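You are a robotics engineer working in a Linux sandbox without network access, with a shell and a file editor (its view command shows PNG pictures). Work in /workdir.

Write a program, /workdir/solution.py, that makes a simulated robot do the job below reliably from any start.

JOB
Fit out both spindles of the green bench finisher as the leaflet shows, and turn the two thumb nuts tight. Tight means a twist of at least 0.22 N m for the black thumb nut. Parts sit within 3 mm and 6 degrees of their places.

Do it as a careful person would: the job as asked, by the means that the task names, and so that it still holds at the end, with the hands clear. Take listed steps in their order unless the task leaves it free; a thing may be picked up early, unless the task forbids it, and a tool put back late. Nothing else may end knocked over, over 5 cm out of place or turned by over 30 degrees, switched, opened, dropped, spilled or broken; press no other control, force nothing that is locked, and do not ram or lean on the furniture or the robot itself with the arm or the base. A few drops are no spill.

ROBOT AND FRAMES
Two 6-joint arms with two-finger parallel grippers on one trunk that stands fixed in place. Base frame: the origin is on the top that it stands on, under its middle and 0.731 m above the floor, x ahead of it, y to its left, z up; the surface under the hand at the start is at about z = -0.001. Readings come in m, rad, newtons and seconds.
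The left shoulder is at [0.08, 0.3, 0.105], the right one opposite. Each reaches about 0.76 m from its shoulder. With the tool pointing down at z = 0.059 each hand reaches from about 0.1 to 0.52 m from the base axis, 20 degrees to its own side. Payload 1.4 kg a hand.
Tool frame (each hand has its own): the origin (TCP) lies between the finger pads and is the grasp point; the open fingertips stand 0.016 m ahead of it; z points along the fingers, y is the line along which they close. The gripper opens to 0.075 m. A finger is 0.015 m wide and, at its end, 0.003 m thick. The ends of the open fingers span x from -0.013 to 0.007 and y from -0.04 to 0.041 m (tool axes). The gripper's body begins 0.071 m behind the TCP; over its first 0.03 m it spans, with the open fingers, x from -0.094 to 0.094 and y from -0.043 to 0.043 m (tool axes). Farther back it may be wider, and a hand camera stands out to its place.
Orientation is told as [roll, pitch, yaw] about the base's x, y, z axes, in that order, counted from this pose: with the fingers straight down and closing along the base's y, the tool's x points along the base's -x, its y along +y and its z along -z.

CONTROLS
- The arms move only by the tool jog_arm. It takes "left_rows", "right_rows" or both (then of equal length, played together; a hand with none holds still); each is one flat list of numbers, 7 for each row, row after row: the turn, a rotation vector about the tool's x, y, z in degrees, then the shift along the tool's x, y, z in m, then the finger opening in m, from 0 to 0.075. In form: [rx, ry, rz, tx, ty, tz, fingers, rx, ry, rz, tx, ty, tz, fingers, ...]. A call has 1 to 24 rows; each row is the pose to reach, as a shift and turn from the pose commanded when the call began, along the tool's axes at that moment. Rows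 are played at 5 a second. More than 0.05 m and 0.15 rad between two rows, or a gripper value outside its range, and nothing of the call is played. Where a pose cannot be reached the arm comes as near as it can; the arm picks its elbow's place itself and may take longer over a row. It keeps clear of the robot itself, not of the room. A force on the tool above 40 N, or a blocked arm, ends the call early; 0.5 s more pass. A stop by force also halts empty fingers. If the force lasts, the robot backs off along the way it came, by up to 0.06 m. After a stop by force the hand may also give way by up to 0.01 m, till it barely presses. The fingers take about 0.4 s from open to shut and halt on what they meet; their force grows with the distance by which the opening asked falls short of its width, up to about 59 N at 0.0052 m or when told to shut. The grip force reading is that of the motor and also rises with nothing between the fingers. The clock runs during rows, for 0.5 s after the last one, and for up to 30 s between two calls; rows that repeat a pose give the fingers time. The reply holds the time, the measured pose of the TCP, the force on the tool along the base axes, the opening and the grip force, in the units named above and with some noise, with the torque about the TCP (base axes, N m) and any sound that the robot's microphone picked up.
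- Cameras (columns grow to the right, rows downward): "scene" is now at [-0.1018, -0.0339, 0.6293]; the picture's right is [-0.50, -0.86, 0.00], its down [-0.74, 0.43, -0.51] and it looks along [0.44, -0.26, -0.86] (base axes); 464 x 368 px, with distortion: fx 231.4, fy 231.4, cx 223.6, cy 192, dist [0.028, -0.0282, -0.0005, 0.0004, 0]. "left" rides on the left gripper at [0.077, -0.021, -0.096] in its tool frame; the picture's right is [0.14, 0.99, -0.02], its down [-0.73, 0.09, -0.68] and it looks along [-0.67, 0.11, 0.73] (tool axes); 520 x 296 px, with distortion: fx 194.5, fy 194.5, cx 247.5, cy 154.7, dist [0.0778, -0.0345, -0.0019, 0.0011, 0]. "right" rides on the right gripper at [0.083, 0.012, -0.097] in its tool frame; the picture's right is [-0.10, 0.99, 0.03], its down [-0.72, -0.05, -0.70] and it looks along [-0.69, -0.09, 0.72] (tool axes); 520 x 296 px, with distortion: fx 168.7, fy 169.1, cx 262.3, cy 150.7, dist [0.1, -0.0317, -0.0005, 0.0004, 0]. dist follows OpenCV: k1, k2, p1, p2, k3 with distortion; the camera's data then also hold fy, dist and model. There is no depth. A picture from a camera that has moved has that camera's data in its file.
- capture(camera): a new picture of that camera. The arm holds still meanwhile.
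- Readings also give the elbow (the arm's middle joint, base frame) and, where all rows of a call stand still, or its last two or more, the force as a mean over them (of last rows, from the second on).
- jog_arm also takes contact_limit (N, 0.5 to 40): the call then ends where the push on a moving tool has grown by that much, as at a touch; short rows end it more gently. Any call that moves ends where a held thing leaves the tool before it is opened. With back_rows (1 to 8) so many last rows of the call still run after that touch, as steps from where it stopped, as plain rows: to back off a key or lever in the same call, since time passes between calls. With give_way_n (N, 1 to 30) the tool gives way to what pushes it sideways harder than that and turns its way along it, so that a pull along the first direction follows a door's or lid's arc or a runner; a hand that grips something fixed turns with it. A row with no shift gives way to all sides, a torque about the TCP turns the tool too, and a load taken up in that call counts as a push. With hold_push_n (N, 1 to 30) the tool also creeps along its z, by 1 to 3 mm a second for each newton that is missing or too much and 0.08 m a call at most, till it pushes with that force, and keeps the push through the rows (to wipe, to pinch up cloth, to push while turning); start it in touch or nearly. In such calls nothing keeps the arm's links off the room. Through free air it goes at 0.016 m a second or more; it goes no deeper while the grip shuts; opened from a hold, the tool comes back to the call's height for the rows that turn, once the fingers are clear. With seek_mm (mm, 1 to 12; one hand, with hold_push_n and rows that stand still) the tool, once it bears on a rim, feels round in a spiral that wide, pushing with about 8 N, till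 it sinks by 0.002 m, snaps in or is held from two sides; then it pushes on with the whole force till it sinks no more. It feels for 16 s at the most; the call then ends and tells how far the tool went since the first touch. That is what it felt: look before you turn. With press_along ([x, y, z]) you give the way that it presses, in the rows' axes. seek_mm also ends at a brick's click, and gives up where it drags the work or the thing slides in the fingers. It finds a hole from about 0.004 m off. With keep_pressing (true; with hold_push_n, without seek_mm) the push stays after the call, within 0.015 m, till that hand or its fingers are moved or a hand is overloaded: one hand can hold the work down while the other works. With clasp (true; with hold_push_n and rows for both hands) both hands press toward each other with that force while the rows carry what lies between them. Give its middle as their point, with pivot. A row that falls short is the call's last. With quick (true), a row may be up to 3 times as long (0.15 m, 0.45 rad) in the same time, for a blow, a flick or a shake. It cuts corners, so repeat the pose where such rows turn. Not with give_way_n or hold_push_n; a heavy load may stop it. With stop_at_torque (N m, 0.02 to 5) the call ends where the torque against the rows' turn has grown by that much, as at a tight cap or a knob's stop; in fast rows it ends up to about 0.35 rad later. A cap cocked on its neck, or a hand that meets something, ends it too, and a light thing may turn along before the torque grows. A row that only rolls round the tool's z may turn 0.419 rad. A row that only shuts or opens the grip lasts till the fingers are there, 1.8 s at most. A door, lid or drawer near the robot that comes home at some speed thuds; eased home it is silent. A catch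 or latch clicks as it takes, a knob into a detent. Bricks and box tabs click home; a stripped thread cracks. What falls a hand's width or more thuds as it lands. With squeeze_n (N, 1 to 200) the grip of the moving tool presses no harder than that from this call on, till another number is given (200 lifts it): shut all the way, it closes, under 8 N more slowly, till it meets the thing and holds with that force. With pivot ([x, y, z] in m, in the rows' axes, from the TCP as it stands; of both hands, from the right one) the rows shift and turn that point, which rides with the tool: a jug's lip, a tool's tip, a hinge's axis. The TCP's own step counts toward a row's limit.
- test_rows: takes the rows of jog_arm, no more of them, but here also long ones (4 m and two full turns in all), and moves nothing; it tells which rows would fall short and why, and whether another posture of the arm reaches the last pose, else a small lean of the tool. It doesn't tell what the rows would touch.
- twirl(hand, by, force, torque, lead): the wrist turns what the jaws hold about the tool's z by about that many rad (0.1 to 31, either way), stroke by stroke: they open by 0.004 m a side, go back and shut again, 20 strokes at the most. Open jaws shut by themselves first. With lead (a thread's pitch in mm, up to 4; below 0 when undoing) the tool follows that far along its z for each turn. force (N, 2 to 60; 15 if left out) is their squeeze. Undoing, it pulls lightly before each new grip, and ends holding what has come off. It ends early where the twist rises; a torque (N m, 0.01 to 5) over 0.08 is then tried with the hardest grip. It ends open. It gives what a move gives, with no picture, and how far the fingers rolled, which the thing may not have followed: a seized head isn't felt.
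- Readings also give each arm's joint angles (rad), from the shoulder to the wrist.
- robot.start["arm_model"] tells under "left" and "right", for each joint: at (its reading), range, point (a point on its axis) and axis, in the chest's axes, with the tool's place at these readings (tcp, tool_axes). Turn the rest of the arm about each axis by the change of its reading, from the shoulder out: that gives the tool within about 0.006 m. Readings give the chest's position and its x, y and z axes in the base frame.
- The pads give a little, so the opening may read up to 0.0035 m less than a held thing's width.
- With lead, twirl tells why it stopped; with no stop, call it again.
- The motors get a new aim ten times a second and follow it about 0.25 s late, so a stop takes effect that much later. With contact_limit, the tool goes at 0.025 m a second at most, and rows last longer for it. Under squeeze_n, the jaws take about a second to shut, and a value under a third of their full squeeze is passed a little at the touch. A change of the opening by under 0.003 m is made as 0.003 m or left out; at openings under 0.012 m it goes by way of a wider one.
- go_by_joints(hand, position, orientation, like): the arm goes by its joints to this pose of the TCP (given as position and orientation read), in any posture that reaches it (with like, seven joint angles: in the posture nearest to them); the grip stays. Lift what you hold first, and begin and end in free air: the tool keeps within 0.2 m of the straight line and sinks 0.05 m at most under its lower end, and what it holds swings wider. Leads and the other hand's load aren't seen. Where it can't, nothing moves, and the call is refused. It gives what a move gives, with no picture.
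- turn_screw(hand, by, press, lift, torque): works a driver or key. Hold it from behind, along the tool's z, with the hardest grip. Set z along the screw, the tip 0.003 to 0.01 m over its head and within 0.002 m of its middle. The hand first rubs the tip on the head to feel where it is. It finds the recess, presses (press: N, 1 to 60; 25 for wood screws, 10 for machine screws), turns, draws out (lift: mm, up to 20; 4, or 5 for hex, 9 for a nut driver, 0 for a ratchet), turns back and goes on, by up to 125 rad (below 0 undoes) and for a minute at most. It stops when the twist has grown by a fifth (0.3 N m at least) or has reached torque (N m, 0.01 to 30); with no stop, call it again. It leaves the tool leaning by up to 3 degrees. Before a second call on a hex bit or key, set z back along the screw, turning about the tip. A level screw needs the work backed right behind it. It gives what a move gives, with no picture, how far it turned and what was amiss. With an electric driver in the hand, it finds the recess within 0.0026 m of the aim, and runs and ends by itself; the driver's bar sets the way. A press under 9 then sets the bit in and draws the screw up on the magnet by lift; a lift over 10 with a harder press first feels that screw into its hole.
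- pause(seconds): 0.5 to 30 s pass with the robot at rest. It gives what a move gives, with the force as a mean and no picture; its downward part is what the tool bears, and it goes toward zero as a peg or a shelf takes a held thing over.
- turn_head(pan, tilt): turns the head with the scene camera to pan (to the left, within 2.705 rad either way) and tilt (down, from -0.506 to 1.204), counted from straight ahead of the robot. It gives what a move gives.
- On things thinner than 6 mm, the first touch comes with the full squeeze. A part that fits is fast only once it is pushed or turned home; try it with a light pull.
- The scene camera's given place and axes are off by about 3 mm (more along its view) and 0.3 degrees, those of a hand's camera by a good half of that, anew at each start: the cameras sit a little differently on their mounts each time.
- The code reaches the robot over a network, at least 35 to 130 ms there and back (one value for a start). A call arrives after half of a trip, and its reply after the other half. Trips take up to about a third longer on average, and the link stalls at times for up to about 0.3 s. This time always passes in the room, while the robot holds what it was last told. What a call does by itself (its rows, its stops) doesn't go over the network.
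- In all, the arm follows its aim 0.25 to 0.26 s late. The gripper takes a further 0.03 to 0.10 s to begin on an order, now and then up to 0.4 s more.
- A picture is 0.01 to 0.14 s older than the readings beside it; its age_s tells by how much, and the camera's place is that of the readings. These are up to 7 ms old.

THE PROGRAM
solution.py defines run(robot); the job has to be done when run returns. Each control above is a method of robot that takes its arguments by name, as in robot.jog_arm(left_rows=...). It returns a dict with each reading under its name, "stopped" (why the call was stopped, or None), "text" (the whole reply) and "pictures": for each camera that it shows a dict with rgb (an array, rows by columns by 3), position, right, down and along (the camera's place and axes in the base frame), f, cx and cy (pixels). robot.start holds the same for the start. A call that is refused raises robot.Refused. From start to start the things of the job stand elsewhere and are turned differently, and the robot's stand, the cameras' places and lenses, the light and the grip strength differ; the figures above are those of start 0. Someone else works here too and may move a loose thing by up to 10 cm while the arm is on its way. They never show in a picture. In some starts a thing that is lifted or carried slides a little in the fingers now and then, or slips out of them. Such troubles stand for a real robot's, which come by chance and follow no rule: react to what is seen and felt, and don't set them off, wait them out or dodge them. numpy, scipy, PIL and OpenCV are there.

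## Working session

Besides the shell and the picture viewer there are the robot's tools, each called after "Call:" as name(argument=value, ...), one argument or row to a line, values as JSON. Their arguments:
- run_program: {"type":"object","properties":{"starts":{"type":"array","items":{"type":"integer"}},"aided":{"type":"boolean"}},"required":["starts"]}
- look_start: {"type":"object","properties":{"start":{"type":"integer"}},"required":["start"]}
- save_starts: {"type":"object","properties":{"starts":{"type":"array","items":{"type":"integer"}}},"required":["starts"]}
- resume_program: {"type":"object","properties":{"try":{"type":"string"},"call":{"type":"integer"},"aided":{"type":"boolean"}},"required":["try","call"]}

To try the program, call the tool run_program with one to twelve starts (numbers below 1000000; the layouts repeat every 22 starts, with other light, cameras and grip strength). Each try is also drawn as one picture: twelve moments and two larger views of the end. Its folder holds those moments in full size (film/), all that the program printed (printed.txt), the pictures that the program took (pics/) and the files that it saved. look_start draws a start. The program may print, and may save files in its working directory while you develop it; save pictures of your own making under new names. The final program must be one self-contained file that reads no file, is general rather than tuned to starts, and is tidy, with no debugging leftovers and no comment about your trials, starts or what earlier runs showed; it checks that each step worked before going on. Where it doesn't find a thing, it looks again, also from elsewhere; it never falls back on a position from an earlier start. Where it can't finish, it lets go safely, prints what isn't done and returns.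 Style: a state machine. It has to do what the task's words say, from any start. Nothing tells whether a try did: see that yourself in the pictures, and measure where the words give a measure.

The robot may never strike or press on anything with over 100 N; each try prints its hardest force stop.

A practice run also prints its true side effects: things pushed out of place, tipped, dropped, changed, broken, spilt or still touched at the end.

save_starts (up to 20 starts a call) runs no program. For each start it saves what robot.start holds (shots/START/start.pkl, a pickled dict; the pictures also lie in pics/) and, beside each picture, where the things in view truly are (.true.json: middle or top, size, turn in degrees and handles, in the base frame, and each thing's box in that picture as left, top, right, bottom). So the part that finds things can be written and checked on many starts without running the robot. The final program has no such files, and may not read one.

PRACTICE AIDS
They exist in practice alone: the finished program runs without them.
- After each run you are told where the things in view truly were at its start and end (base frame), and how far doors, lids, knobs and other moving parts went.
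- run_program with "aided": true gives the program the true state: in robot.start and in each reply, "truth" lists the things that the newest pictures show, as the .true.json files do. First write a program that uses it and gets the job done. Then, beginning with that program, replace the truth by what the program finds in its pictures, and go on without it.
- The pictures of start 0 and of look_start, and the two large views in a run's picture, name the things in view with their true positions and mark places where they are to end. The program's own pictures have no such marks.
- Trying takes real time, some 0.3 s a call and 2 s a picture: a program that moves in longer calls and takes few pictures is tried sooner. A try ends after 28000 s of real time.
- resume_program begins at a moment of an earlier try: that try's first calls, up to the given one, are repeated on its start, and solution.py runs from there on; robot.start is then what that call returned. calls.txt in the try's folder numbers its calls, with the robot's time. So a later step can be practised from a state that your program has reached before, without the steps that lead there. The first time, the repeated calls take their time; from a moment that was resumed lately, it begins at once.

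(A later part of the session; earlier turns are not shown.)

```bash
cd /workdir; cat src/e_job.py
```

```text
# ---------------------------------------------------------------- planning grasps

APPROACH = np.array([0.0, 0.012, 0.025, 0.04, 0.055, 0.07])
ALL_LEANS = np.arange(-0.65, 0.91, 0.05)


class Grasp(namedtuple("Grasp", "merit room arm part lean turn way opening direct", defaults=[False])):
    """`way` points from the part to where the hand comes from; `room` is the least gap to other things on that way.

    A `direct` grasp takes the part to its spindle, any other to a better place on the table.
    """

    def offsets(self, distances):
        """Shifts along the way; from under a toppling part the fingers first draw back level."""
        level = np.minimum(distances, 0.025 if self.part.bank else 0.0)
        return np.multiply.outer(distances, self.way) - np.multiply.outer(level, self.way * UP)


def pinch(lean):
    """The point between the fingertips, in tool axes, through which a held part's axis runs."""
    return np.multiply.outer(lean, [0.006, 0.0, 0.0]) + [0.0005, 0.0, 0.012]


def pinch_depth(kind, scale):
    """How far under a part's top the fingertips hold it."""
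    return min(kind.wall * scale - 0.0058, 0.5 * kind.wall * scale)


class Strategist:
    """Decides which part to take, how to hold it, and where to leave it on the way."""

    def __init__(self, bench, arms, planner):
        self.bench, self.arms, self.planner = bench, arms, planner
        self.fitter = arms["right"]
        self.tried = []

    def grasp_path(self, grasp, top, distances):
        """Joint angles at these distances along the grasp's way from a part whose top lies at `top`."""
        point = top - UP * pinch_depth(grasp.part.kind, self.bench.scale)
        return grasp.arm.reach(pinch(grasp.lean), point + grasp.offsets(distances), grasp.turn)

    def plan_grasp(self, arm, part, leans, obstacles=None, roll=0.0):
        """The best grasp of a part with one of these leans, with the wrist rolled near to `roll` if there is a choice."""
        obstacles = obstacles or self.planner.obstacles(arm, [part])
        heading, lean, slant = lattice(part.headings, leans, [0, 1]).reshape(-1, 3).T
        turn, top = attitude(heading, lean, part.bank), self.bench.top(part)
        way = np.where(slant[:, None] + part.bank, -turn[..., 2], UP)
        opening = min(WIDE, 2 * part.kind.grip * self.bench.scale + 0.013)
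        q = self.grasp_path(Grasp(0, 0, arm, part, lean, turn, way, opening), top, APPROACH)
        cost = 0.0004 * (np.abs(q[0, :, 4]) + np.abs(q[0, :, 5] - roll)) + 0.006 * np.abs(lean - lean.clip(-0.4, 0.5))
        for tried in self.tried:
            if tried.part is part and tried.arm is arm:
                cost += 0.006 * np.exp(-np.sum((turn - tried.turn) ** 2, axis=(1, 2)) / 0.3)
        easy = (arm.chain.slack(q) > 0.05) & (q[..., ELBOW] > 0.2) & (part.bank * q[..., SHOULDER] > -0.4)
        good = np.flatnonzero(easy.all(axis=0) & (lean > slant - 0.7))
        if not len(good):
            return Grasp(-1.0, -1.0, arm, part, *[None] * 4)
        room = self.planner.clearance(arm, q[0, good], obstacles, opening)
        good = good[np.argsort(cost[good] - np.minimum(room, 0.02))[:60]]
        room = self.planner.clearance(arm, q[:, good].reshape(-1, 6), obstacles, opening).reshape(len(q), -1)
        least = room.min(axis=0)
        merit = np.minimum(least, 0.008) + 0.2 * np.minimum(least, 0.02) + 0.05 * room.mean(axis=0) - cost[good]
        best = good[merit.argmax()]
        return Grasp(merit.max(), least[merit.argmax()], arm, part, lean[best], turn[best], way[best], opening)

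    def plan_shift(self, part, depth=2):
        """The grasp with which to move a part to a better place, or first another part that is in its way."""
        grasp = self.plan_grasp(self.fitter, part, ALL_LEANS)
        if grasp.room < 0.005 or grasp.lean > 0.72:
            grasp = max(grasp, self.plan_grasp(self.arms["left"], part, ALL_LEANS), key=lambda g: g.merit)
        if grasp.room > 0.005 or not depth:
            return grasp
        arm, bench, planner = grasp.arm, self.bench, self.planner
        free = self.plan_grasp(arm, part, ALL_LEANS, planner.obstacles(arm, [part, *bench.parts]))
        if free.room < grasp.room + 0.001:
            return grasp
        path = self.grasp_path(free, bench.top(part), APPROACH)
        blocker = min((other for other in bench.loose() if other is not part), key=lambda other: planner.clearance(
            arm, path, bench.shape(other.kind, bench.top(other)), free.opening).min())
        return max(grasp, self.plan_shift(blocker, depth - 1), key=lambda g: g.merit)

    def plan_fetch(self, parts, side):
        """The grasp that takes one of these like parts straight to a spindle, or else a shift that prepares for it."""
        lean, roll = self.carrying_pose(parts[0].kind, side)
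        grasp = max((self.plan_grasp(self.fitter, part, [lean], roll=roll) for part in parts), key=lambda g: g.merit)
        if grasp.room > 0.005 and grasp.merit > 0.002:
            return grasp._replace(direct=True)
        return max(map(self.plan_shift, parts), key=lambda g: g.merit)

    def hemmed_in(self):
        """The parts behind the finisher that are harder to get at once the spindles are full."""
        bench, arm, found = self.bench, self.fitter, []
        now = self.planner.obstacles(arm, bench.parts)
        later = now + [post for side in (0, 1) for post in bench.stack(side, [k for k, s in STEPS if s == side])]
        for part in bench.loose():
            if part.pose[0] > bench.finisher.pose[0]:
                room = self.plan_grasp(arm, part, ALL_LEANS[::2], later).room
                if room < 0.006 and self.plan_grasp(arm, part, ALL_LEANS[::2], now).room > room + 0.001:
                    found.append(part)
        return found

    def free_spot(self, arm, held):
        """The grasp with which this arm can leave its load where the fitting arm can take it for a spindle."""
        bench, on_rim = self.bench, isinstance(held, Fallen)
        kind = held.flat if on_rim else held.kind
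        places = lattice(np.arange(0.12, 0.46, 0.015), np.arange(-0.62, 0.16, 0.015), [bench.table]).reshape(-1, 3)
        room = np.min([obstacle.distance(places) for obstacle in self.planner.obstacles(self.fitter)], axis=0) - kind.radius
        room = np.minimum(room, bench.rack.distance(places) - 0.09)
        merit = np.minimum(room, 0.05) - 0.02 * norm(places - arm.pose()[0], axis=1)
        merit -= 0.3 * np.maximum(np.abs(norm((places - self.fitter.chain.base)[:, :2], axis=1) - 0.3) - 0.1, 0)
        carrying = min(self.carrying_pose(kind, side)[0] for side in {side for wanted, side in STEPS if wanted == kind})
        spots = []
        for place in places[np.argsort(-merit + (room < 0.012))[:60:3]]:
            left = held.left_at(place)
            grasp = self.plan_grasp(arm, left, [arm.load.lean if left.lean is None else left.lean])
            later = self.plan_grasp(self.fitter, Part(place, kind), [carrying])
            spots.append((min(grasp.room - 0.01 * on_rim, later.room - 0.004), grasp))
            if spots[-1][0] > 0.006:
                break
        grasp = max(spots, key=lambda spot: spot[0])[1]
        if grasp.room < -0.005:
            raise Trouble(f"there is no free place for the {kind.name}")
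        return grasp

    def work_heights(self, kind, side):
        """The highest, middle and lowest height of the fingertips over the spindle's tip while they put a part on."""
        bench = self.bench
        below = kind.height * bench.scale - pinch_depth(kind, bench.scale)
        return np.linspace(HOVER + below, max(bench.seat(side)[2] - bench.spindle(side)[2] + below, -0.12), 3)

    def spindle_turn(self, kind, side, lean):
        """The tool's best axes for putting a part on a spindle, their margin, and the wrist's roll."""
        arm, planner = self.fitter, self.planner
        turns = attitude(np.arange(0, 2 * np.pi, 0.05), lean)
        q = arm.reach(pinch(lean), self.bench.spindle(side) + UP * self.work_heights(kind, side)[:, None, None], turns)
        slack = arm.chain.slack(q).min(axis=0)
        good = slack >= min(slack.max(), 0.03)
        room = planner.clearance(arm, q[:, good].reshape(-1, 6), planner.obstacles(arm, but_side=side), WIDE)
        margin = np.minimum(8 * room.reshape(3, -1).min(axis=0), slack[good])
        return turns[good][margin.argmax()], margin.max(), q[0, good][margin.argmax(), 5]

    def carrying_pose(self, kind, side):
        """The least backward lean at which the wrist can lift a part over a spindle, and the wrist's roll there."""
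        for lean in np.arange(-0.38, -0.66, -0.03):
            _, margin, roll = self.spindle_turn(kind, side, lean)
            if margin > 0.06:
                break
        return lean, roll


# ---------------------------------------------------------------- the job

# Views for the survey, in the terms of Chain.posture, with the azimuth counted from the finisher's.
TOURS = {"right": ((-0.5, 0.22, 0.25, -2.5, -0.65), (0.2, 0.21, 0.24, -2.5, -0.65), (0.9, 0.25, 0.25, -2.4, -0.6),
                   (0.65, 0.42, 0.25, -2.2, -0.6), (0.15, 0.41, 0.265, -2.2, -0.65), (-0.25, 0.41, 0.265, -2.2, -0.65),
                   (0.0, 0.2, 0.22, 0.0, 0.35), (0.7, 0.3, 0.15, 1.2, 0.1), (0.6, 0.42, 0.25, 2.2, -0.6),
                   (-0.1, 0.4, 0.265, 2.2, -0.65), (-0.55, 0.41, 0.25, 2.2, -0.6), (-0.7, 0.24, 0.2, 2.3, -0.5)),
         "left": ((-0.1, 0.3, 0.25, 2.3, -0.6), (0.2, 0.4, 0.25, 2.2, -0.6), (0.1, 0.36, 0.17, 0.0, 0.2),
                  (-0.1, 0.36, 0.25, -2.3, -0.6), (0.35, 0.42, 0.25, -2.2, -0.6))}

SEARCHED = lattice(np.arange(0.02, 0.69, 0.025), np.arange(-0.74, 0.3, 0.025), [0.01]).reshape(-1, 3)

HOVER = 0.014
NUT_LEAN, NUT_PITCH = 0.55, 0.002
TIGHT = 0.42  # N m beyond the joints' friction: nearly twice what is asked, as the reading is rough


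class Job:
    """The state machine: each state is a method that returns the next state, or None at the end."""

    def __init__(self, robot):
        self.robot = robot
        self.arms = {hand: Arm(robot, hand) for hand in ("right", "left")}
        self.arm = self.arms["right"]
        self.bench = Bench({"scene": Mast(), **{hand: arm.rig for hand, arm in self.arms.items()}})
        self.planner = Planner(self.bench, self.arms)
        self.strategist = Strategist(self.bench, self.arms, self.planner)
        self.grasp = self.turn = self.tip = self.viewpoint = self.slack_nut = self.doubtful_spindle = None
        self.to_shift, self.leads, self.way_out, self.spindle_errors = [], [], [], defaultdict(list)
        self.felt_on = self.nut_started = False
        self.suspicion = np.full(len(SEARCHED), 0.01)
        self.nut_height = 0.012
        self.searches = self.troubles = self.picks = 0

    def run(self):
        state = self.prepare
        while state:
            try:
                state = state()
            except (Trouble, ValueError, self.robot.Refused) as trouble:
                state = self.react(state, trouble)

    @property
    def steps_left(self):
        return [(kind, side) for k, (kind, side) in enumerate(STEPS)
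                if sum(other == side for _, other in STEPS[:k]) >= len(self.bench.stacks[side])]

    @property
    def missing(self):
        return Counter(kind for kind, _ in self.steps_left) - Counter(part.kind for part in self.bench.loose())

    # -------- looking round

    def look(self, camera, opening=None):
        view = View(camera, self.robot.capture(camera=camera)["pictures"][camera])
        view.state = self.bench.rigs[camera].state(view, self.arm.sense)
        self.bench.place(view)
        for arm in self.arms.values():
            position, turn = arm.pose()
            for cloud in gripper_clouds(opening or arm.width):
                view.cover(position + cloud @ turn.T)
            if camera == "scene":
                joints = arm.chain.skeleton(arm.q)[0]
                for ends in zip(joints, joints[1:]):
                    view.cover(np.linspace(*ends, 8)[:, None] + 0.035 * lattice(*[[-1, 1]] * 3).reshape(-1, 3))
        return view

    def prepare(self):
        """Draws both hands back, clear of all that may stand on the table, and finds the finisher."""
        bench = self.bench
        for arm in self.arms.values():
            arm.lift(0.25)
            arm.follow(np.linspace(arm.q, arm.rest, 10))
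        for pan in (-0.45, -0.1, -0.8):
            self.robot.turn_head(pan=pan, tilt=0.95)
            bench.views.append(self.look("scene"))
            if bench.find_finisher():
                break
        else:
            raise Trouble("the finisher is not in sight")
        behind_arm = self.arm.chain.base[1] + 0.06 - bench.finisher.pose[1]
        if behind_arm > 0:
            for azimuth, height, lean in ((-1.3, 0.26, 0.5), (-1.45, 0.12, 0.0)):
                self.arm.follow(np.linspace(self.arm.q, self.arm.chain.posture([azimuth, 0.17, height, 0, lean, 0]), 10))
                bench.views.append(self.look("scene"))
            bench.find_finisher()
        for view in bench.views:
            bench.absorb(view)
        bench.find_surroundings()
        return self.survey

    def survey(self):
        """Looks at the bench from all round, which also tells the errors of the arm's readings."""
        arm, bench, planner = self.arm, self.bench, self.planner
        for azimuth, distance, *rest in TOURS[arm.hand]:
            options = arm.chain.posture([[0.8 * arm.azimuth(bench.finisher.pose) + azimuth + 0.06 * k,
                                          distance - 0.008 * k, *rest, 0] for k in range(7)])
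            good = (planner.clearance(arm, options, planner.obstacles(arm)) > 0.027) & (arm.chain.slack(options) > 0.03)
            if good.any():
                planner.travel(arm, options[good.argmax()])
                bench.absorb(self.look(arm.hand), doubt=0.07)
        if arm is self.strategist.fitter:
            bench.find_finisher()
            bench.find_surroundings()
            bench.review()
            bench.find_surroundings()
            self.to_shift = self.strategist.hemmed_in()
        arm.surveyed = True
        return self.choose

    def lose(self, place):
        """Lets the search for a missing part begin round the place where it was last."""
        self.suspicion = np.maximum(0.5 * self.suspicion, 0.01) + np.exp(-(norm((SEARCHED - place)[:, :2], axis=1) / 0.11) ** 2)
        self.searches = 0

    def write_off(self, part, reason):
        """Has a part looked for anew; returns the trouble to raise."""
        part.present = False
        self.lose(self.bench.top(part))
        return Trouble(f"the {part.kind.name} {reason}")

    def outlooks(self, points):
        """Free postures of the arm, its camera's place in each, and how well the points show from there (0 to 1)."""
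        arm, bench, planner = self.arm, self.bench, self.planner
        places = lattice(np.arange(-1.4, 1.5, 0.15), [0.2, 0.28, 0.36, 0.42, 0.48]).reshape(-1, 2)
< truncated lines 276-466 >
...elf.way_out = at(APPROACH)
        arm.follow(at([0.055, 0.04, 0.028, 0.018, 0.01, 0.005, 0.001]))
        arm.settle(at(0.001), tries=2)
        self.check_grip()
        self.let_go()
        if isinstance(grasp.part, Fallen):
            self.lose(place)
        else:
            self.bench.parts.append(grasp.part)
        self.back_out()
        return self.choose

    # -------- putting a part on its spindle

    def inspect_load(self):
        """Measures where the held part lies in the hand, which holds it level."""
        arm = self.arm
        view, (position, turn) = self.look(arm.hand), arm.pose()
        view.free[:] = 1
        top, score = find_close(view, arm.place_of(arm.load.top), arm.load.kind, self.bench.scale, 0.01,
                                np.arange(-0.01, 0.0061, 0.002))
        DEBUG("  load", score, arm.load.top * 1e3, (top - position) @ turn * 1e3, overlay(self, view, top, [(top, arm.load.kind.face * self.bench.scale)], arm.load.kind.name, 45, 2))
        if score > 0.3:
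            if arm.load.kind == NUT and top[2] < arm.place_of(arm.load.top)[2] - 0.005:
                self.grasp = self.grasp._replace(part=Inverted(NUT, top))
                raise Trouble("the thumb nut's knob is under its collar")
            arm.load = arm.load._replace(top=(top - position) @ turn)

    def mouth(self):
        """The lower end of the held part's hole, in tool axes."""
        load = self.arm.load
        return load.top - load.axis * load.kind.height * self.bench.scale

    def over_tip(self, heights):
        return self.arm.reach(self.mouth(), self.tip + np.multiply.outer(heights, UP), self.turn)

    def depth(self):
        return self.tip[2] - self.arm.place_of(self.mouth())[2]

    def lower(self, depth, pace):
        """Lowers the held part along the spindle; tells whether it followed."""
        self.arm.follow(self.over_tip(-np.r_[self.depth():depth:pace, depth]))
        self.check_grip()
        return self.depth() > depth - 0.007

    def held_sideways(self):
        """Wiggles the held part under a light push; tells whether the spindle keeps it from following to the sides."""
        arm, turn = self.arm, self.arm.pose()[1]
        places = arm.place_of(self.mouth())[None]
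        for way in [*spokes(3), 0 * UP]:
            middle = np.array([*places[0, :2], places[:, 2].min() - 0.001])
            arm.follow(arm.reach(self.mouth(), middle + np.outer([0.004, 0.008], way), turn))
            places = np.vstack([places, arm.place_of(self.mouth())])
        DEBUG("   sideways", norm((places - places[0])[1:, :2], axis=1) * 1e3, (places - places[0])[1:, 2] * 1e3, TRUE(self, NUT))
        return norm((places - places[0])[:, :2], axis=1).max() < 0.004

    def carry(self):
        arm, (kind, side) = self.arm, self.steps_left[0]
        self.turn, _, roll = self.strategist.spindle_turn(kind, side, arm.load.lean)
        errors = self.spindle_errors[side, roll > 0][-3:]
        self.tip = self.bench.spindle(side) + np.sum(errors, axis=0) / (len(errors) + 0.5)
        self.viewpoint, self.felt_on = self.over_tip(HOVER), False
        self.planner.travel(arm, self.viewpoint)
        self.check_grip()
        return self.thread

    def thread(self):
        """Dips the part onto the spindle's tip, each time where the hole most likely is, until it goes on."""
        arm, (kind, side) = self.arm, self.steps_left[0]
        places = self.tip + lattice(*[np.arange(-0.009, 0.0091, 0.0002)] * 2, [0.0])
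        odds = (1 + (norm(places - self.tip, axis=2) / 0.0025) ** 2) ** -2.5
        touches = []
        for attempt in range(20):
            if attempt % 4 == 0:
                self.inspect_load()
            target = places.reshape(-1, 3)[ndimage.gaussian_filter(odds, 3).argmax()].copy()
            target[2] = np.median(touches[-5:] or target[2])
            arm.settle(self.over_tip(0.007 + max(target[2] - self.tip[2], 0)))
            arm.take_aim(self.mouth(), target)
            self.tip = np.array([*arm.place_of(self.mouth(), arm.landing(self.mouth(), target[2]))[:2], self.tip[2]])
            self.way_out = self.over_tip(np.r_[-0.16:HOVER:0.015, HOVER])
            arm.dip(self.mouth(), target[2] - 0.008)
            self.check_grip()
            reached = arm.place_of(self.mouth())
            DEBUG("   try", *((p - self.bench.spindle(side)) * 1e3 for p in (target, self.tip, reached)), (arm.aim - arm.q)[1] * 1e3, TRUE(self, kind))
            if reached[2] < target[2] - 0.0035 and (self.held_sideways() if kind == NUT else self.lower(0.019, 0.003)):
                self.felt_on = True
                return self.slide_down
            for missed in (self.tip, reached):
                odds *= 1 - 0.65 * np.exp(-(norm((places - missed)[..., :2], axis=2) / 0.0011) ** 4)
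            touches.append(reached[2])
            self.back_out()
            self.tip[:2] = target[:2]
        self.doubtful_spindle = side
        raise Trouble(f"the {kind.name} does not go onto its spindle")

    def slide_down(self):
        """Takes the part down to its seat. Where it binds, the hand tilts it this way and that, or lets it slide alone."""
        kind, side = self.steps_left[0]
        deepest = self.depth() + 0.005 if kind == NUT else np.ptp(self.strategist.work_heights(kind, side)) - HOVER
        tilts = [Rotation.from_rotvec(way * 0.07 * unit(self.turn[:, axis] * [1, 1, 0])).as_matrix() @ self.turn
                 for axis in (1, 0) for way in (1, -1)]
        while tilts:
            depth = min(deepest, self.depth() + 0.03)
            if not self.lower(depth, 0.005 if depth < 0.05 else 0.01) and self.depth() < depth - 0.012:
                DEBUG("   stuck", depth * 1e3, self.depth() * 1e3, TRUE(self, kind))
                self.turn = tilts.pop(0)
            elif depth == deepest:
                break
        else:
            self.doubtful_spindle = side
        self.let_go()
        self.back_out()
        return self.verify

    def verify(self):
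        """Looks down the spindle. Two signs of three tell that the part is on it: its feel, its outline, its colour."""
        bench, (kind, side) = self.bench, self.steps_left[0]
        self.planner.travel(self.arm, self.viewpoint)
        view = self.look(self.arm.hand)
        bench.note_table_tone(view)
        top = bench.spindle(side) + UP * 0.011 if kind == NUT else bench.seat(side) + UP * kind.height * bench.scale
        seen, score = find_close(view, top, kind, bench.scale, 0.006, [0.0])
        misfit = min(tone_misfit(face_tone(view, seen, kind, bench.scale) + [shade, 0, 0], kind.top) for shade in (0, 0.25))
        DEBUG("   on", score, misfit, (seen - top) * 1e3, keep('on', view, side, list(bench.stacks[side]), self.tip, top, bench.scale))
        if sum([self.felt_on, score > 0.33, misfit < 3]) < 2:
            self.lose(top)
            raise Trouble(f"the {kind.name} is not on its spindle")
        if score > 0.45:
            self.spindle_errors[side, self.viewpoint[5] > 0].append(seen - top)
        bench.stacks[side].append(kind)
        if kind == NUT:
            self.slack_nut, self.nut_height, self.nut_started = side, 0.012, False
        return self.choose

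    def feel_spindle(self):
        """Feels whether the last part has caught on the step under the spindle's thread; if so, it is taken off again."""
        arm, bench, side = self.arm, self.bench, self.doubtful_spindle
        self.doubtful_spindle = None
        if not bench.stacks[side] or bench.seat(side)[2] > bench.spindle(side, THREAD + 0.003)[2]:
            return self.choose
        kind = bench.stacks[side][-1]
        lean, depth = self.strategist.carrying_pose(kind, side)[0], pinch_depth(kind, bench.scale)
        turn = self.strategist.spindle_turn(kind, side, lean)[0]
        tops = np.linspace(bench.spindle(side, THREAD + kind.height), bench.spindle(side, TIP + kind.height) + UP * HOVER, 6)
        path = arm.reach(pinch(lean), tops - UP * depth, turn)
        self.planner.travel(arm, path[-1], 2 * kind.grip * bench.scale + 0.016)
        self.way_out = path
        arm.follow(path[::-1])
        arm.settle(path[0])
        arm.grip(0.0, squeeze_n=kind.squeeze)
        arm.load = Load(kind, pinch(lean) + depth * UP @ turn, UP @ turn)
        DEBUG("   feel", kind.name, arm.width * 1e3, TRUE(self, kind))
        if self.holds():
            bench.stacks[side].pop()
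            self.doubtful_spindle = side
            raise Trouble(f"the {kind.name} has caught on its spindle")
        self.let_go()
        self.back_out()
        return self.choose

    # -------- turning a nut tight

    def at_nut(self, headings, heights=0.0):
        """Joint angles with the fingertips round the slack nut's knob, the hand turned about the spindle."""
        arm, bench = self.arm, self.bench
        knob = bench.seat(self.slack_nut) + UP * (self.nut_height - NUT.height * bench.scale)
        return arm.reach(pinch(NUT_LEAN), knob + np.multiply.outer(heights, UP), attitude(arm.azimuth(knob) + headings, NUT_LEAN))

    def widest_stroke(self):
        """The headings, in the order of a tightening stroke, through which the hand can turn about the nut."""
        arm, planner, headings = self.arm, self.planner, np.linspace(1.2, -1.2, 19)
        q = self.at_nut(headings)
        room = planner.clearance(arm, q, planner.obstacles(arm, but_side=self.slack_nut), 0.05)
        runs, count = ndimage.label((arm.chain.slack(q) > 0.07) & (room > 0.008))
        if not count:
            raise Trouble("no room to turn the thumb nut")
        return headings[runs == 1 + np.bincount(runs)[1:].argmax()]

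    def grip_nut(self, squeeze):
        """Shuts the fingers on the nut's knob; if they meet the wider flange under it, the next grip is set higher."""
        self.arm.grip(0.0, squeeze_n=squeeze)
        excess = self.arm.width - 2 * NUT.grip * self.bench.scale
        if abs(excess) > 0.0055:
            if excess < -0.015 and not self.nut_started:
                self.lose(self.bench.spindle(self.slack_nut))
                self.bench.stacks[self.slack_nut].pop()
                self.slack_nut = None
            raise Trouble("the thumb nut is not between the fingers")
        self.nut_started = True
        if excess > 0.001:
            self.nut_height = min(self.nut_height + 0.002, 0.018)

    def run_nut_down(self):
        """Turns the nut stroke by stroke, in a grip that slips long before the thread could strip, till it is seated."""
        arm, stroke = self.arm, self.widest_stroke()
        opening, middle = 2 * NUT.grip * self.bench.scale + 0.014, np.median(stroke)
        self.planner.travel(arm, self.at_nut(middle, 0.04), opening)
        self.way_out = self.at_nut(middle, [0.01, 0.025, 0.04])
        arm.follow([*self.at_nut(middle, [0.03, 0.02, 0.01]), *self.at_nut(stroke[stroke >= middle][::-1])])
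        twists = []
        for _ in range(int(75 / np.ptp(stroke))):
            arm.settle(self.at_nut(stroke[0]), 0.003)
            self.grip_nut(18)
            path = self.at_nut(stroke, (stroke - stroke[0]) * NUT_PITCH / (2 * np.pi))
            aims, width = arm.leading(path), arm.width
            stopped = arm.play(aims[:3]) or arm.play(aims[2:], stop_at_torque=0.2) or arm.width < width - 0.003
            twists.append(arm.twist)
            DEBUG("   stroke", arm.twist * 100, arm.width * 1e3, TRUE(self, NUT), stopped or None)
            arm.grip(opening)
            if stopped or twists[-1] > min(np.median(twists) + 0.13, 0.35):
                arm.renew_aim()
                here = stroke[norm(path - arm.q, axis=1).argmin()]
                arm.follow(self.at_nut(np.linspace(here, min(middle + 0.5, stroke[0]), 12)))
                return self.tighten
            arm.follow(self.at_nut(stroke[::-1]))
        raise Trouble("the thumb nut does not come to its seat")

    def tighten(self):
        """Turns the seated nut on in small steps, in a hard grip, until the twist is well above what is asked."""
        arm, stroke = self.arm, self.widest_stroke()
        opening, heading = arm.opening, min(np.median(stroke) + 0.5, stroke[0])
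        idle = []
        for heading in heading - np.array([0.15, 0.2, 0.25]):
            arm.follow(self.at_nut(np.array([heading + 0.025, heading])))
            idle.append(arm.twist)
        self.grip_nut(50)
        lead, tight = arm.aim - self.at_nut(heading), False
        for heading in np.arange(heading - 0.035, max(heading - 0.9, stroke[-1]), -0.035):
            before = arm.twist
            arm.command([self.at_nut(heading) + lead] * 2)
            tight = (before + arm.twist) / 2 - np.mean(idle) > TIGHT
            DEBUG("   tighten", arm.twist * 100, np.mean(idle) * 100, TRUE(self, NUT))
            if tight:
                break
        arm.play([self.at_nut(heading + 0.04) + lead])
        arm.grip(opening)
        self.way_out = self.at_nut(heading, [0.01, 0.025, 0.04])
        if tight:
            self.slack_nut = None
        self.back_out()
        return self.choose

    # -------- the end, and what goes wrong

    def finish(self):
        self.planner.travel(self.arm, self.arm.rest, WIDE)
        print("Both spindles are fitted out and both thumb nuts are tight.")

    def react(self, state, trouble):
        print(f"Trouble in {state.__name__}: {trouble}")
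        self.troubles += 1
        if state == self.leave:
            return None
        if self.troubles > 30 or not self.bench.rack:
            return self.give_up(trouble)
        return self.recover_at_spindle if state in (self.thread, self.slide_down) else self.recover

    def recover(self):
        """Frees the hand, and lets the search begin where a part has left it."""
        arm = self.arm
        if arm.load:
            arm.grip(arm.opening)
            if not self.holds():
                self.lose(arm.pose()[0])
                self.let_go()
        elif arm.opening == 0:
            arm.grip(max(0.05, arm.width + 0.013))
        arm.renew_aim()
        self.back_out()
        return self.set_down if arm.load else self.choose if arm.surveyed else self.survey

    def recover_at_spindle(self):
        """A part that has left the hand over its spindle may have fallen onto it."""
        self.recover()
        return self.set_down if self.arm.load else self.verify

    def give_up(self, reason):
        undone = [f"the {kind.name} on the {SIDES[side]} spindle" for kind, side in self.steps_left]
        if self.slack_nut is not None:
            undone.insert(0, f"tightening the {SIDES[self.slack_nut]} thumb nut")
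        print(f"Stopped, as {reason}. Not done: {', '.join(undone) or 'drawing the hand back'}.")
        return self.leave

    def leave(self):
        """Lays down what the hand holds and draws it back."""
        if self.bench.rack:
            if self.recover() == self.set_down:
                self.set_down()
            self.planner.travel(self.arm, self.arm.rest)


def run(robot):
    Job(robot).run()
```

```bash
cd /workdir; sed -n 274,468p src/e_job.py
```

```text
        arm, bench, planner = self.arm, self.bench, self.planner
        places = lattice(np.arange(-1.4, 1.5, 0.15), [0.2, 0.28, 0.36, 0.42, 0.48]).reshape(-1, 2)
        options = arm.chain.posture([[*place, height, way * heading, lean, 0] for place in places for way in (-1, 1)
                                     for height, heading, lean in ((0.26, 2.2, -0.65), (0.16, 2.2, -0.4), (0.14, 1.4, -0.1))])
        options = options[arm.chain.slack(options) > 0.04]
        options = options[planner.clearance(arm, options, planner.obstacles(arm), WIDE) > 0.02]
        view, eyes, sights = self.look(arm.hand, WIDE), [], []
        for q in options:
            view.position, view.axes = arm.rig.camera(np.array([q, 0 * q]), arm.rig.errors)
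            rays = unit(view.position - points)
            lines = points + rays * np.arange(0, 0.2, 0.015)[:, None, None]
            hidden = np.min([box.distance(lines) for box in (bench.body(), bench.leaflet, bench.rack)], axis=(0, 1)) < 0.008
            sights.append(view.shows(points[:, None] + 0.025 * spokes(4)).all(axis=1) * ~hidden * rays[:, 2] ** 3)
            eyes.append(view.position)
        return options, np.array(eyes), np.array(sights)

    def look_from(self, q):
        """Takes in a picture from this posture, and returns it with all that is known covered."""
        bench = self.bench
        self.planner.travel(self.arm, q)
        self.arm.grip(WIDE)
        view = self.look(self.arm.hand)
        bench.absorb(view)
        bench.mask(view, BODY[2])
        for kind, top, verdicts in bench.detect(view, BODY[2]):
            DEBUG("  on top?", kind.name, verdicts[kind][0], top * 1e3)
            if kind in self.missing and verdicts[kind][0] > 0.45 and all(norm(bench.top(p) - top) > 0.02 for p in bench.loose()):
                bench.parts.append(Part(top, kind, BODY[2]))
        bench.mask(view)
        for part in bench.loose(belief=1.5):
            view.cover(bench.locate(part, spokes(16) * (part.kind.radius + 0.002) + UP * [[[0]], [[part.kind.height]]]))
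        return view

    def find_fallen(self, view, kind, leads, area=True):
        """Looks for a part on its rim, away from all that is known and from where two of these leads came to nothing."""
        bench, floor = self.bench, PLAN + UP * self.bench.table
        taken = self.planner.obstacles(self.arm) + [Post(self.arm.chain.base, 0.07), Post(UP, 0.075)]
        free = np.min([obstacle.distance(floor) for obstacle in taken], axis=0) > 0.005
        free &= np.minimum(bench.rack.distance(floor), bench.leaflet.distance(floor + UP * 0.05)) > 0.025
        free &= sum(area_round(place, 0.015) for other, place in leads if other == kind) < 2
        return find_on_rim(view, area & free & (PLAN[..., 0] > 0.03) & (PLAN[..., 1] < 0.3), kind, bench.table, bench.scale)

    def search(self):
        """Looks from where the most is seen of the places at which a missing part may lie, or stand on its rim."""
        self.searches += 1
        if self.searches > 20:
            return self.give_up(f"no {self.steps_left[0][0].name} is to be found")
        self.change_arm(self.strategist.fitter)
        bench = self.bench
        options, _, sights = self.outlooks(SEARCHED + np.outer(bench.body().distance(SEARCHED) < 0, UP * 0.065))
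        best = np.argmax(sights @ self.suspicion)
        self.suspicion *= 1 - 0.95 * sights[best] ** 0.5
        view = self.look_from(options[best])
        bench.absorb(self.look("scene"))
        for kind in self.missing:
            score, place, _ = self.find_fallen(view, kind, self.leads)
            DEBUG("  rim?", kind.name, score, place * 1e3, np.degrees(_), keep('rim', view, kind, place, _, score, bench.table, bench.scale))
            if score > max(0.4 - 0.015 * self.searches, 0.27):
                self.leads.append((kind, place))
                return self.examine
        return self.choose

    def examine(self):
        """Looks from close above at what seemed to be a missing part on its rim."""
        kind, place = self.leads[-1]
        options, eyes, sights = self.outlooks(place[None])
        view = self.look_from(options[np.argmax((sights[:, 0] ** 2 + 0.01) / norm(eyes - place, axis=1))])
        score, place, yaw = self.find_fallen(view, kind, self.leads[:-1], area_round(place, 0.025))
        DEBUG("  rim", kind.name, score, place * 1e3, np.degrees(yaw), keep('rimspot', view, kind, place, yaw, score, self.bench.table, self.bench.scale))
        if score > 0.3:
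            part = Fallen(kind, place, yaw, score)
            if kind.grip == kind.radius and self.strategist.plan_shift(part).room < 0.001:
                part = Cornered(kind, place, score)
            self.bench.fallen.append(part)
        return self.choose

    def to_topple(self):
        """The missing parts that stand on their rims; a doubtful one counts only after a longer search."""
        bench = self.bench
        bench.fallen = sorted((p for p in bench.fallen if p.present and p.flat in self.missing), key=lambda p: -p.score)
        return [part for part in bench.fallen if part.score > 0.55 - 0.025 * self.searches]

    def choose(self):
        if self.slack_nut is not None:
            return self.run_nut_down
        if self.doubtful_spindle is not None:
            return self.feel_spindle
        if not self.steps_left:
            return self.finish
        kind, side = self.steps_left[0]
        parts = self.bench.loose(kind)[:sum(other == kind for other, _ in self.steps_left)]
        first = self.to_topple() + [part for part in self.bench.loose() if part in self.to_shift]
        if not first and (not parts or self.searches < 3 and self.missing):
            return self.search
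        self.grasp = self.strategist.plan_shift(first[0]) if first else self.strategist.plan_fetch(parts, side)
        DEBUG("plan", self.grasp.part.kind.name, self.grasp.part.pose[:2] * 1e3, self.grasp.arm.hand, self.grasp.lean, self.grasp.room * 1e3)
        if self.grasp.room < -0.01:
            raise self.write_off(self.grasp.part, "is out of reach")
        self.change_arm(self.grasp.arm)
        return self.pick if self.arm.surveyed else self.survey

    def change_arm(self, arm):
        if arm is not self.arm:
            self.planner.travel(self.arm, self.arm.rest)
            self.arm, arm.aim_known = arm, False

    # -------- picking up and setting down

    def spot(self, part):
        """Takes a picture and tells where the part's top lies as seen from here."""
        bench, view = self.bench, self.look(self.arm.hand)
        misses = part.misses
        if unit(view.position - bench.top(part))[2] > 0.65:
            bench.absorb(view)
        bench.mask(view, part.floor)
        top = bench.top(part)
        seen, score = find_close(view, top, part.kind, bench.scale, 0.01, [0.0])
        DEBUG("  spot", score, (seen - top) * 1e3)
        if score > 0.65:
            part.misses = 0
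        elif part.misses > misses or (
                score < 0.38 and find_on_rim(view, area_round(top, 0.025), part.kind, bench.table, bench.scale)[0] > 0.45):
            raise self.write_off(part, "does not lie where it seemed to")
        ray = unit(seen - view.position)
        return seen + ray * ((top - seen) @ ray) if score > 0.35 else top

    def holds(self):
        kind = self.arm.load.kind
        return -0.004 < 2 * kind.grip * self.bench.scale - self.arm.width < kind.give

    def check_grip(self):
        if not self.holds():
            raise Trouble(f"the {self.arm.load.kind.name} is not in the fingers")

    def let_go(self):
        self.arm.grip(max(2 * self.arm.load.kind.grip * self.bench.scale, self.arm.width) + 0.013)
        self.arm.load = None

    def back_out(self):
        """Takes the hand out of a tight place by the way that was planned for it."""
        arm, way_out, self.way_out = self.arm, self.way_out, []
        rest = [q for q in way_out if arm.rig.pose(q)[0][2] > arm.pose()[0][2]]
        if rest:
            arm.follow(rest)

    def pick(self):
        grasp, arm, part, kind = self.grasp, self.arm, self.grasp.part, self.grasp.part.kind

        def at(distances):
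            return self.strategist.grasp_path(grasp, top, distances)

        self.picks += 1
        if self.picks > 60:
            return self.give_up("the parts keep getting away")
        top, on_rim = self.bench.top(part), isinstance(part, Fallen)
        self.strategist.tried.append(grasp)
        self.planner.travel(arm, at(APPROACH[-1]), min(WIDE, grasp.opening + 2 * max(grasp.room, 0)))
        top = top if on_rim else self.spot(part)
        room = self.planner.clearance(arm, at(APPROACH), self.planner.obstacles(arm, [part]), grasp.opening).min()
        if part.kind != kind or room < min(grasp.room, 0.005) - 0.007:
            return self.choose
        self.way_out, near = at(APPROACH), kind.wall + 0.01
        spare = np.clip(room - 0.0065, 0, 0.02 if on_rim else 0.008 if kind.grip == kind.radius else 0)
        arm.follow(at(np.linspace(APPROACH[-1], near, 5)), grasp.opening + spare)
        arm.settle(at(near))
        arm.follow(at(np.linspace(near, 0.0, 5)))
        if arm.pose()[0][2] > arm.rig.pose(at(0.0))[0][2] + 0.008:
            raise self.write_off(part, "is not free for the fingers")
        arm.settle(at(0.0), tries=5 if on_rim else 2)
        arm.grip(0.0, squeeze_n=kind.squeeze)
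        position, turn = arm.pose()
        arm.load = Load(kind, (top - position) @ turn * [1, 0, 1], unit(UP @ turn * [1, 0, 1]))
        DEBUG("  grip", arm.width * 1e3, 2 * kind.grip * self.bench.scale * 1e3, (position - arm.rig.pose(at(0.0))[0]) * 1e3)
        part.present = False
        self.check_grip()
        self.leads = []
        self.back_out()
        self.check_grip()
        return self.carry if grasp.direct else self.set_down

    def set_down(self):
        """Leaves the load at a free place. One that is held by its faces topples there, and is then looked for."""
        arm, load = self.arm, self.arm.load
        grasp = self.strategist.free_spot(arm, self.grasp.part)
        held = load.top - load.axis * pinch_depth(load.kind, self.bench.scale)
        place = self.bench.top(grasp.part) - UP * pinch_depth(grasp.part.kind, self.bench.scale)

        def at(distances):
            return arm.reach(held, place + grasp.offsets(distances), grasp.turn)

        self.planner.travel(arm, at(APPROACH[-1]))
        self.check_grip()
        self.way_out = at(APPROACH)
        arm.follow(at([0.055, 0.04, 0.028, 0.018, 0.01, 0.005, 0.001]))
        arm.settle(at(0.001), tries=2)
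```

```bash
cd /workdir; ls runs/041_start4008 runs/041_start4008/pics | head -200 | tr '\n' ' '; cat runs/041_start4008/printed.txt | tail -5; cat dev/t67.py; cat dev/harness.py 2>/dev/null | head -80; ls dev; cat mk.sh
```

```text
runs/041_start4008: calls.txt film film.png job37.pkl job862.pkl job90.pkl kept.pkl log.pkl out.txt pics printed.txt seen.png solution.py  runs/041_start4008/pics: 000_left.json 000_left.png 000_right.json 000_right.png 000_scene.json 000_scene.png 008_scene.json 008_scene.png 011_scene.json 011_scene.png 013_scene.json 013_scene.png 017_right.json 017_right.png 020_right.json 020_right.png 022_right.json 022_right.png 025_right.json 025_right.png 027_right.json 027_right.png 030_right.json 030_right.png 034_right.json 034_right.png 038_right.json 038_right.png 040_right.json 040_right.png 043_right.json 043_right.png 045_right.json 045_right.png 048_right.json 048_right.png 051_right.json 051_right.png 063_right.json 063_right.png 084_right.json 084_right.png 087_right.json 087_right.png 110_right.json 110_right.png 120_right.json 120_right.png 121_scene.json 121_scene.png 124_right.json 124_right.png 147_right.json 147_right.png 162_right.json 162_right.png 165_right.json 165_right.png 180_right.json 180_right.png 197_right.json 197_right.png 213_right.json 213_right.png 218_right.json 218_right.png 226_right.json 226_right.png 245_right.json 245_right.png 253_right.json 253_right.png 278_right.json 278_right.png 297_right.json 297_right.png 301_right.json 301_right.png 322_right.json 322_right.png 335_right.json 335_right.png 338_right.json 338_right.png 360_right.json 360_right.png 370_right.json 370_right.png 382_right.json 382_right.png 384_right.json 384_right.png 394_right.json 394_right.png 409_right.json 409_right.png 415_right.json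 415_right.png 435_right.json 435_right.png 445_right.json 445_right.png 448_right.json 448_right.png 471_right.json 471_right.png 482_right.json 482_right.png 499_right.json 499_right.png 502_right.json 502_right.png 525_right.json 525_right.png 540_right.json 540_right.png 554_right.json 554_right.png 556_right.json 556_right.png 566_right.json 566_right.png 577_right.json 577_right.png 580_right.json 580_right.png 606_right.json 606_right.png 616_right.json 616_right.png 619_right.json 619_right.png 638_right.json 638_right.png 656_right.json 656_right.png 767_right.json 767_right.png 773_right.json 773_right.png 800_right.json 800_right.png left; 0; None; !84 pick: flange is not in the fingers
import pickle,numpy as np,sys
np.set_printoptions(precision=1,suppress=True,linewidth=200)
L=pickle.load(open(f'/workdir/runs/{sys.argv[1]}/log.pkl','rb'))
for i in range(int(sys.argv[2]),int(sys.argv[3])):
    n,k,r,t=L[i]
    if n=='jog_arm': print(i,t,r['_fn'][-4:-2],np.array(r['right_position'])*1e3,round(r['right_width']*1e3),r['right_ft_force'],'last row',np.array(k.get('right_rows',[0]*7)[-7:])*[1,1,1,1e3,1e3,1e3,1e3],r['stopped'], [x for x in r['text'].split('\n') if not x.startswith(('left_','right_','clock','chest','head'))])
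    else: print(i,n,r['text'][:130] if n=='test_rows' else '')

import pickle, time, os, sys, copyreg, traceback
np.set_printoptions(precision=1, suppress=True, linewidth=200)
cv2.setNumThreads(1)
def kind_named(n): return [k for k in KINDS if k.name==n][0]
class _P(pickle.Pickler):
    def persistent_id(s,o):
        if isinstance(o,Rec): return ('robot',)
        if isinstance(o,Kind): return ('kind',o.name)
        if isinstance(o,type) and globals().get(o.__name__) is o and o.__name__!='Rotation': return ('cls',o.__name__)
class _U(pickle.Unpickler):
    robot=None
    def persistent_load(s,p): return s.robot if p[0]=='robot' else kind_named(p[1]) if p[0]=='kind' else globals()[p[1]]
def restore(path,robot=None):
    u=_U(open(path,'rb'));u.robot=robot;return u.load()
class Rec:
    def __init__(s, robot):
        s.r=robot; s.start=robot.start; s.Refused=robot.Refused; s.log=[('start',{},robot.start,'')]; s.tag=''; s.n=0; s.seen=[]
    def __getattr__(s,n):
        f=getattr(s.r,n)
        def g(**k):
            r=f(**k); s.n+=1; r['_fn']=[x.name for x in traceback.extract_stack()[-6:-1]]
            s.log.append((n,k,r,s.tag)); return r
        return g
    def save(s):
        pickle.dump([(n,k,r if n in('capture','start') else {a:b for a,b in r.items() if a!='pictures'},t) for n,k,r,t in s.log],open('log.pkl','wb'))
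    def mark(s,job,name):
        _P(open(f'job{s.n}.pkl','wb')).dump(job); print('== checkpoint',name,s.n)
def overlay(job,v,centre,rings,text,half=45,zoom=4):
    c=np.clip(v.project(centre).round().astype(int),half,np.array(v.rgb.shape[1::-1])-half)-half
    im=cv2.resize(v.rgb[c[1]:c[1]+2*half,c[0]:c[0]+2*half],None,fx=zoom,fy=zoom,interpolation=cv2.INTER_CUBIC)
    for (p,r),col in zip(rings,[(255,0,0),(0,255,0),(0,128,255),(255,255,0)]*3):
        for u in v.project(p+spokes(12)*r): cv2.circle(im,tuple(((u-c+.5)*zoom).astype(int).tolist()),1,col,-1)
    cv2.putText(im,str(text),(2,11),0,.4,(255,255,0),1);job.robot.seen.append(im)
def save_seen(robot,cols=4):
    ims=robot.seen
    if not ims: return
    h=max(i.shape[0] for i in ims);w=max(i.shape[1] for i in ims);o=np.zeros((-(-len(ims)//cols)*h,cols*w,3),np.uint8)
    for k,i in enumerate(ims): o[k//cols*h:k//cols*h+i.shape[0],k%cols*w:k%cols*w+i.shape[1]]=i
    cv2.imwrite('seen.png',o[...,::-1])
def drive(robot,path=None,first='prepare',extra=None,stop=None,quiet=True):
    robot=Rec(robot);out=sys.stdout;sys.stdout=open('out.txt','w') if quiet else out
    try:
        if path: job=restore('/workdir/runs/%s/job%d.pkl'%path,robot);robot.n=path[1]
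        else: job=Job(robot)
        import types;fresh=Job(types.SimpleNamespace(start=pickle.load(open('/workdir/shots/0/start.pkl','rb'))))
        for a,b in((job,fresh),(job.bench,fresh.bench),(job.arm,fresh.arm),(job.arms['left'],fresh.arms['left'])):
            for k,v in vars(b).items(): vars(a).setdefault(k,v)
        state=getattr(job,first) if first else None
        while state:
            robot.tag=state.__name__
            try: state=state()
            except (Trouble,ValueError,robot.Refused) as t:
                if isinstance(t,ValueError): traceback.print_exc(file=sys.stdout)
                print('TROUBLE',robot.n,end=' ');state=job.react(state,t);SUM.append(f'!{robot.n} {robot.tag}: {str(t)[4:70]}')
                if job.troubles>16: raise
            if state is None or state.__name__=='choose':
                if state is None or robot.tag in('survey','recover'): _P(open(f'job{robot.n}.pkl','wb')).dump(job)
                print('@',robot.n,end=' ')
            if stop and stop(job): break
        if extra: extra(job,robot)
    except Exception: traceback.print_exc(file=sys.stdout);SUM.append(traceback.format_exc()[-300:]);_P(open(f'job{robot.n}.pkl','wb')).dump(job);print('@',robot.n)
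    finally: sys.stdout.flush();sys.stdout=out;print('left',len(job.steps_left),job.slack_nut,*SUM,sep='; ');robot.save();save_seen(robot,6);_P(open('kept.pkl','wb')).dump(KEPT)
KEPT=[]
def keep(*a):
    import copy;KEPT.append([copy.copy(x) for x in a])
def TRUE(job,kind=None,side=None):
    r=job.robot.log[-1][2];p=job.arm.pose()[0]
    T=[t for t in r.get('truth',[]) if norm(np.array(t['centre'])-p)<.06 and kind.name.split()[-1] in t['name']]
    if not T: return ''
    t=min(T,key=lambda t:norm(np.array(t['centre'])-p));return (np.array(t['centre'])*1e3).round().astype(int).tolist(),t['tilt'],t['yaw']
SUM=[]
def DEBUG(*a): print(*[round(float(x),2) if isinstance(x,(float,np.floating)) else x for x in a if x is not None])
a.py
b.py
bench12.pkl
bench13.pkl
bench14.pkl
bench18.pkl
bench21.pkl
bench33.pkl
bencht4.pkl
bencht5.pkl
c.py
cal.py
cam.py
data.py
e1.py
e2.py
e3.py
fin.pkl
fit.py
fit2.py
full.py
harness.py
kin.py
lay.py
lib.py
obs.pkl
pnp.py
rec.py
ring0.py
rs.sh
self0.npy
self1.npy
sheet.py
simple.py
st.py
sub.py
t.py
t1.py
t10.py
t11.py
t12.py
t13.py
t14.py
t15.py
t16.py
t17.py
t18.py
t19.py
t2.py
t20.py
t21.py
t22.py
t23.py
t24.py
t25.py
t26.py
t27.py
t28.py
t29.py
t3.py
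t30.py
t31.py
t32.py
t33.py
t34.py
t35.py
t36.py
t37.py
t38.py
t39.py
t4.py
t40.py
t41.py
t42.py
t43.py
t44.py
t45.py
t46.py
t47.py
t48.py
t49.py
t5.py
t50.py
t51.py
t52.py
t6.py
t60.py
t61.py
t62.py
t63.py
t64.py
t65.py
t66.py
t67.py
t68.py
t7.py
t8.py
t9.py
tr.py
x1.py
x2.py
x3.py
x4.py
x5.py
x_chatter.py
x_drop.py
x_flip.py
x_lay.py
x_res.py
x_rim.py
x_top.py
#!/bin/sh
cd /workdir; if [ -n "$1" ]; then cat src/*.py dev/harness.py dev/$1.py > solution.py; else cat src/*.py | grep -v '^ *DEBUG(' > solution.py; fi; python -m py_compile solution.py
```

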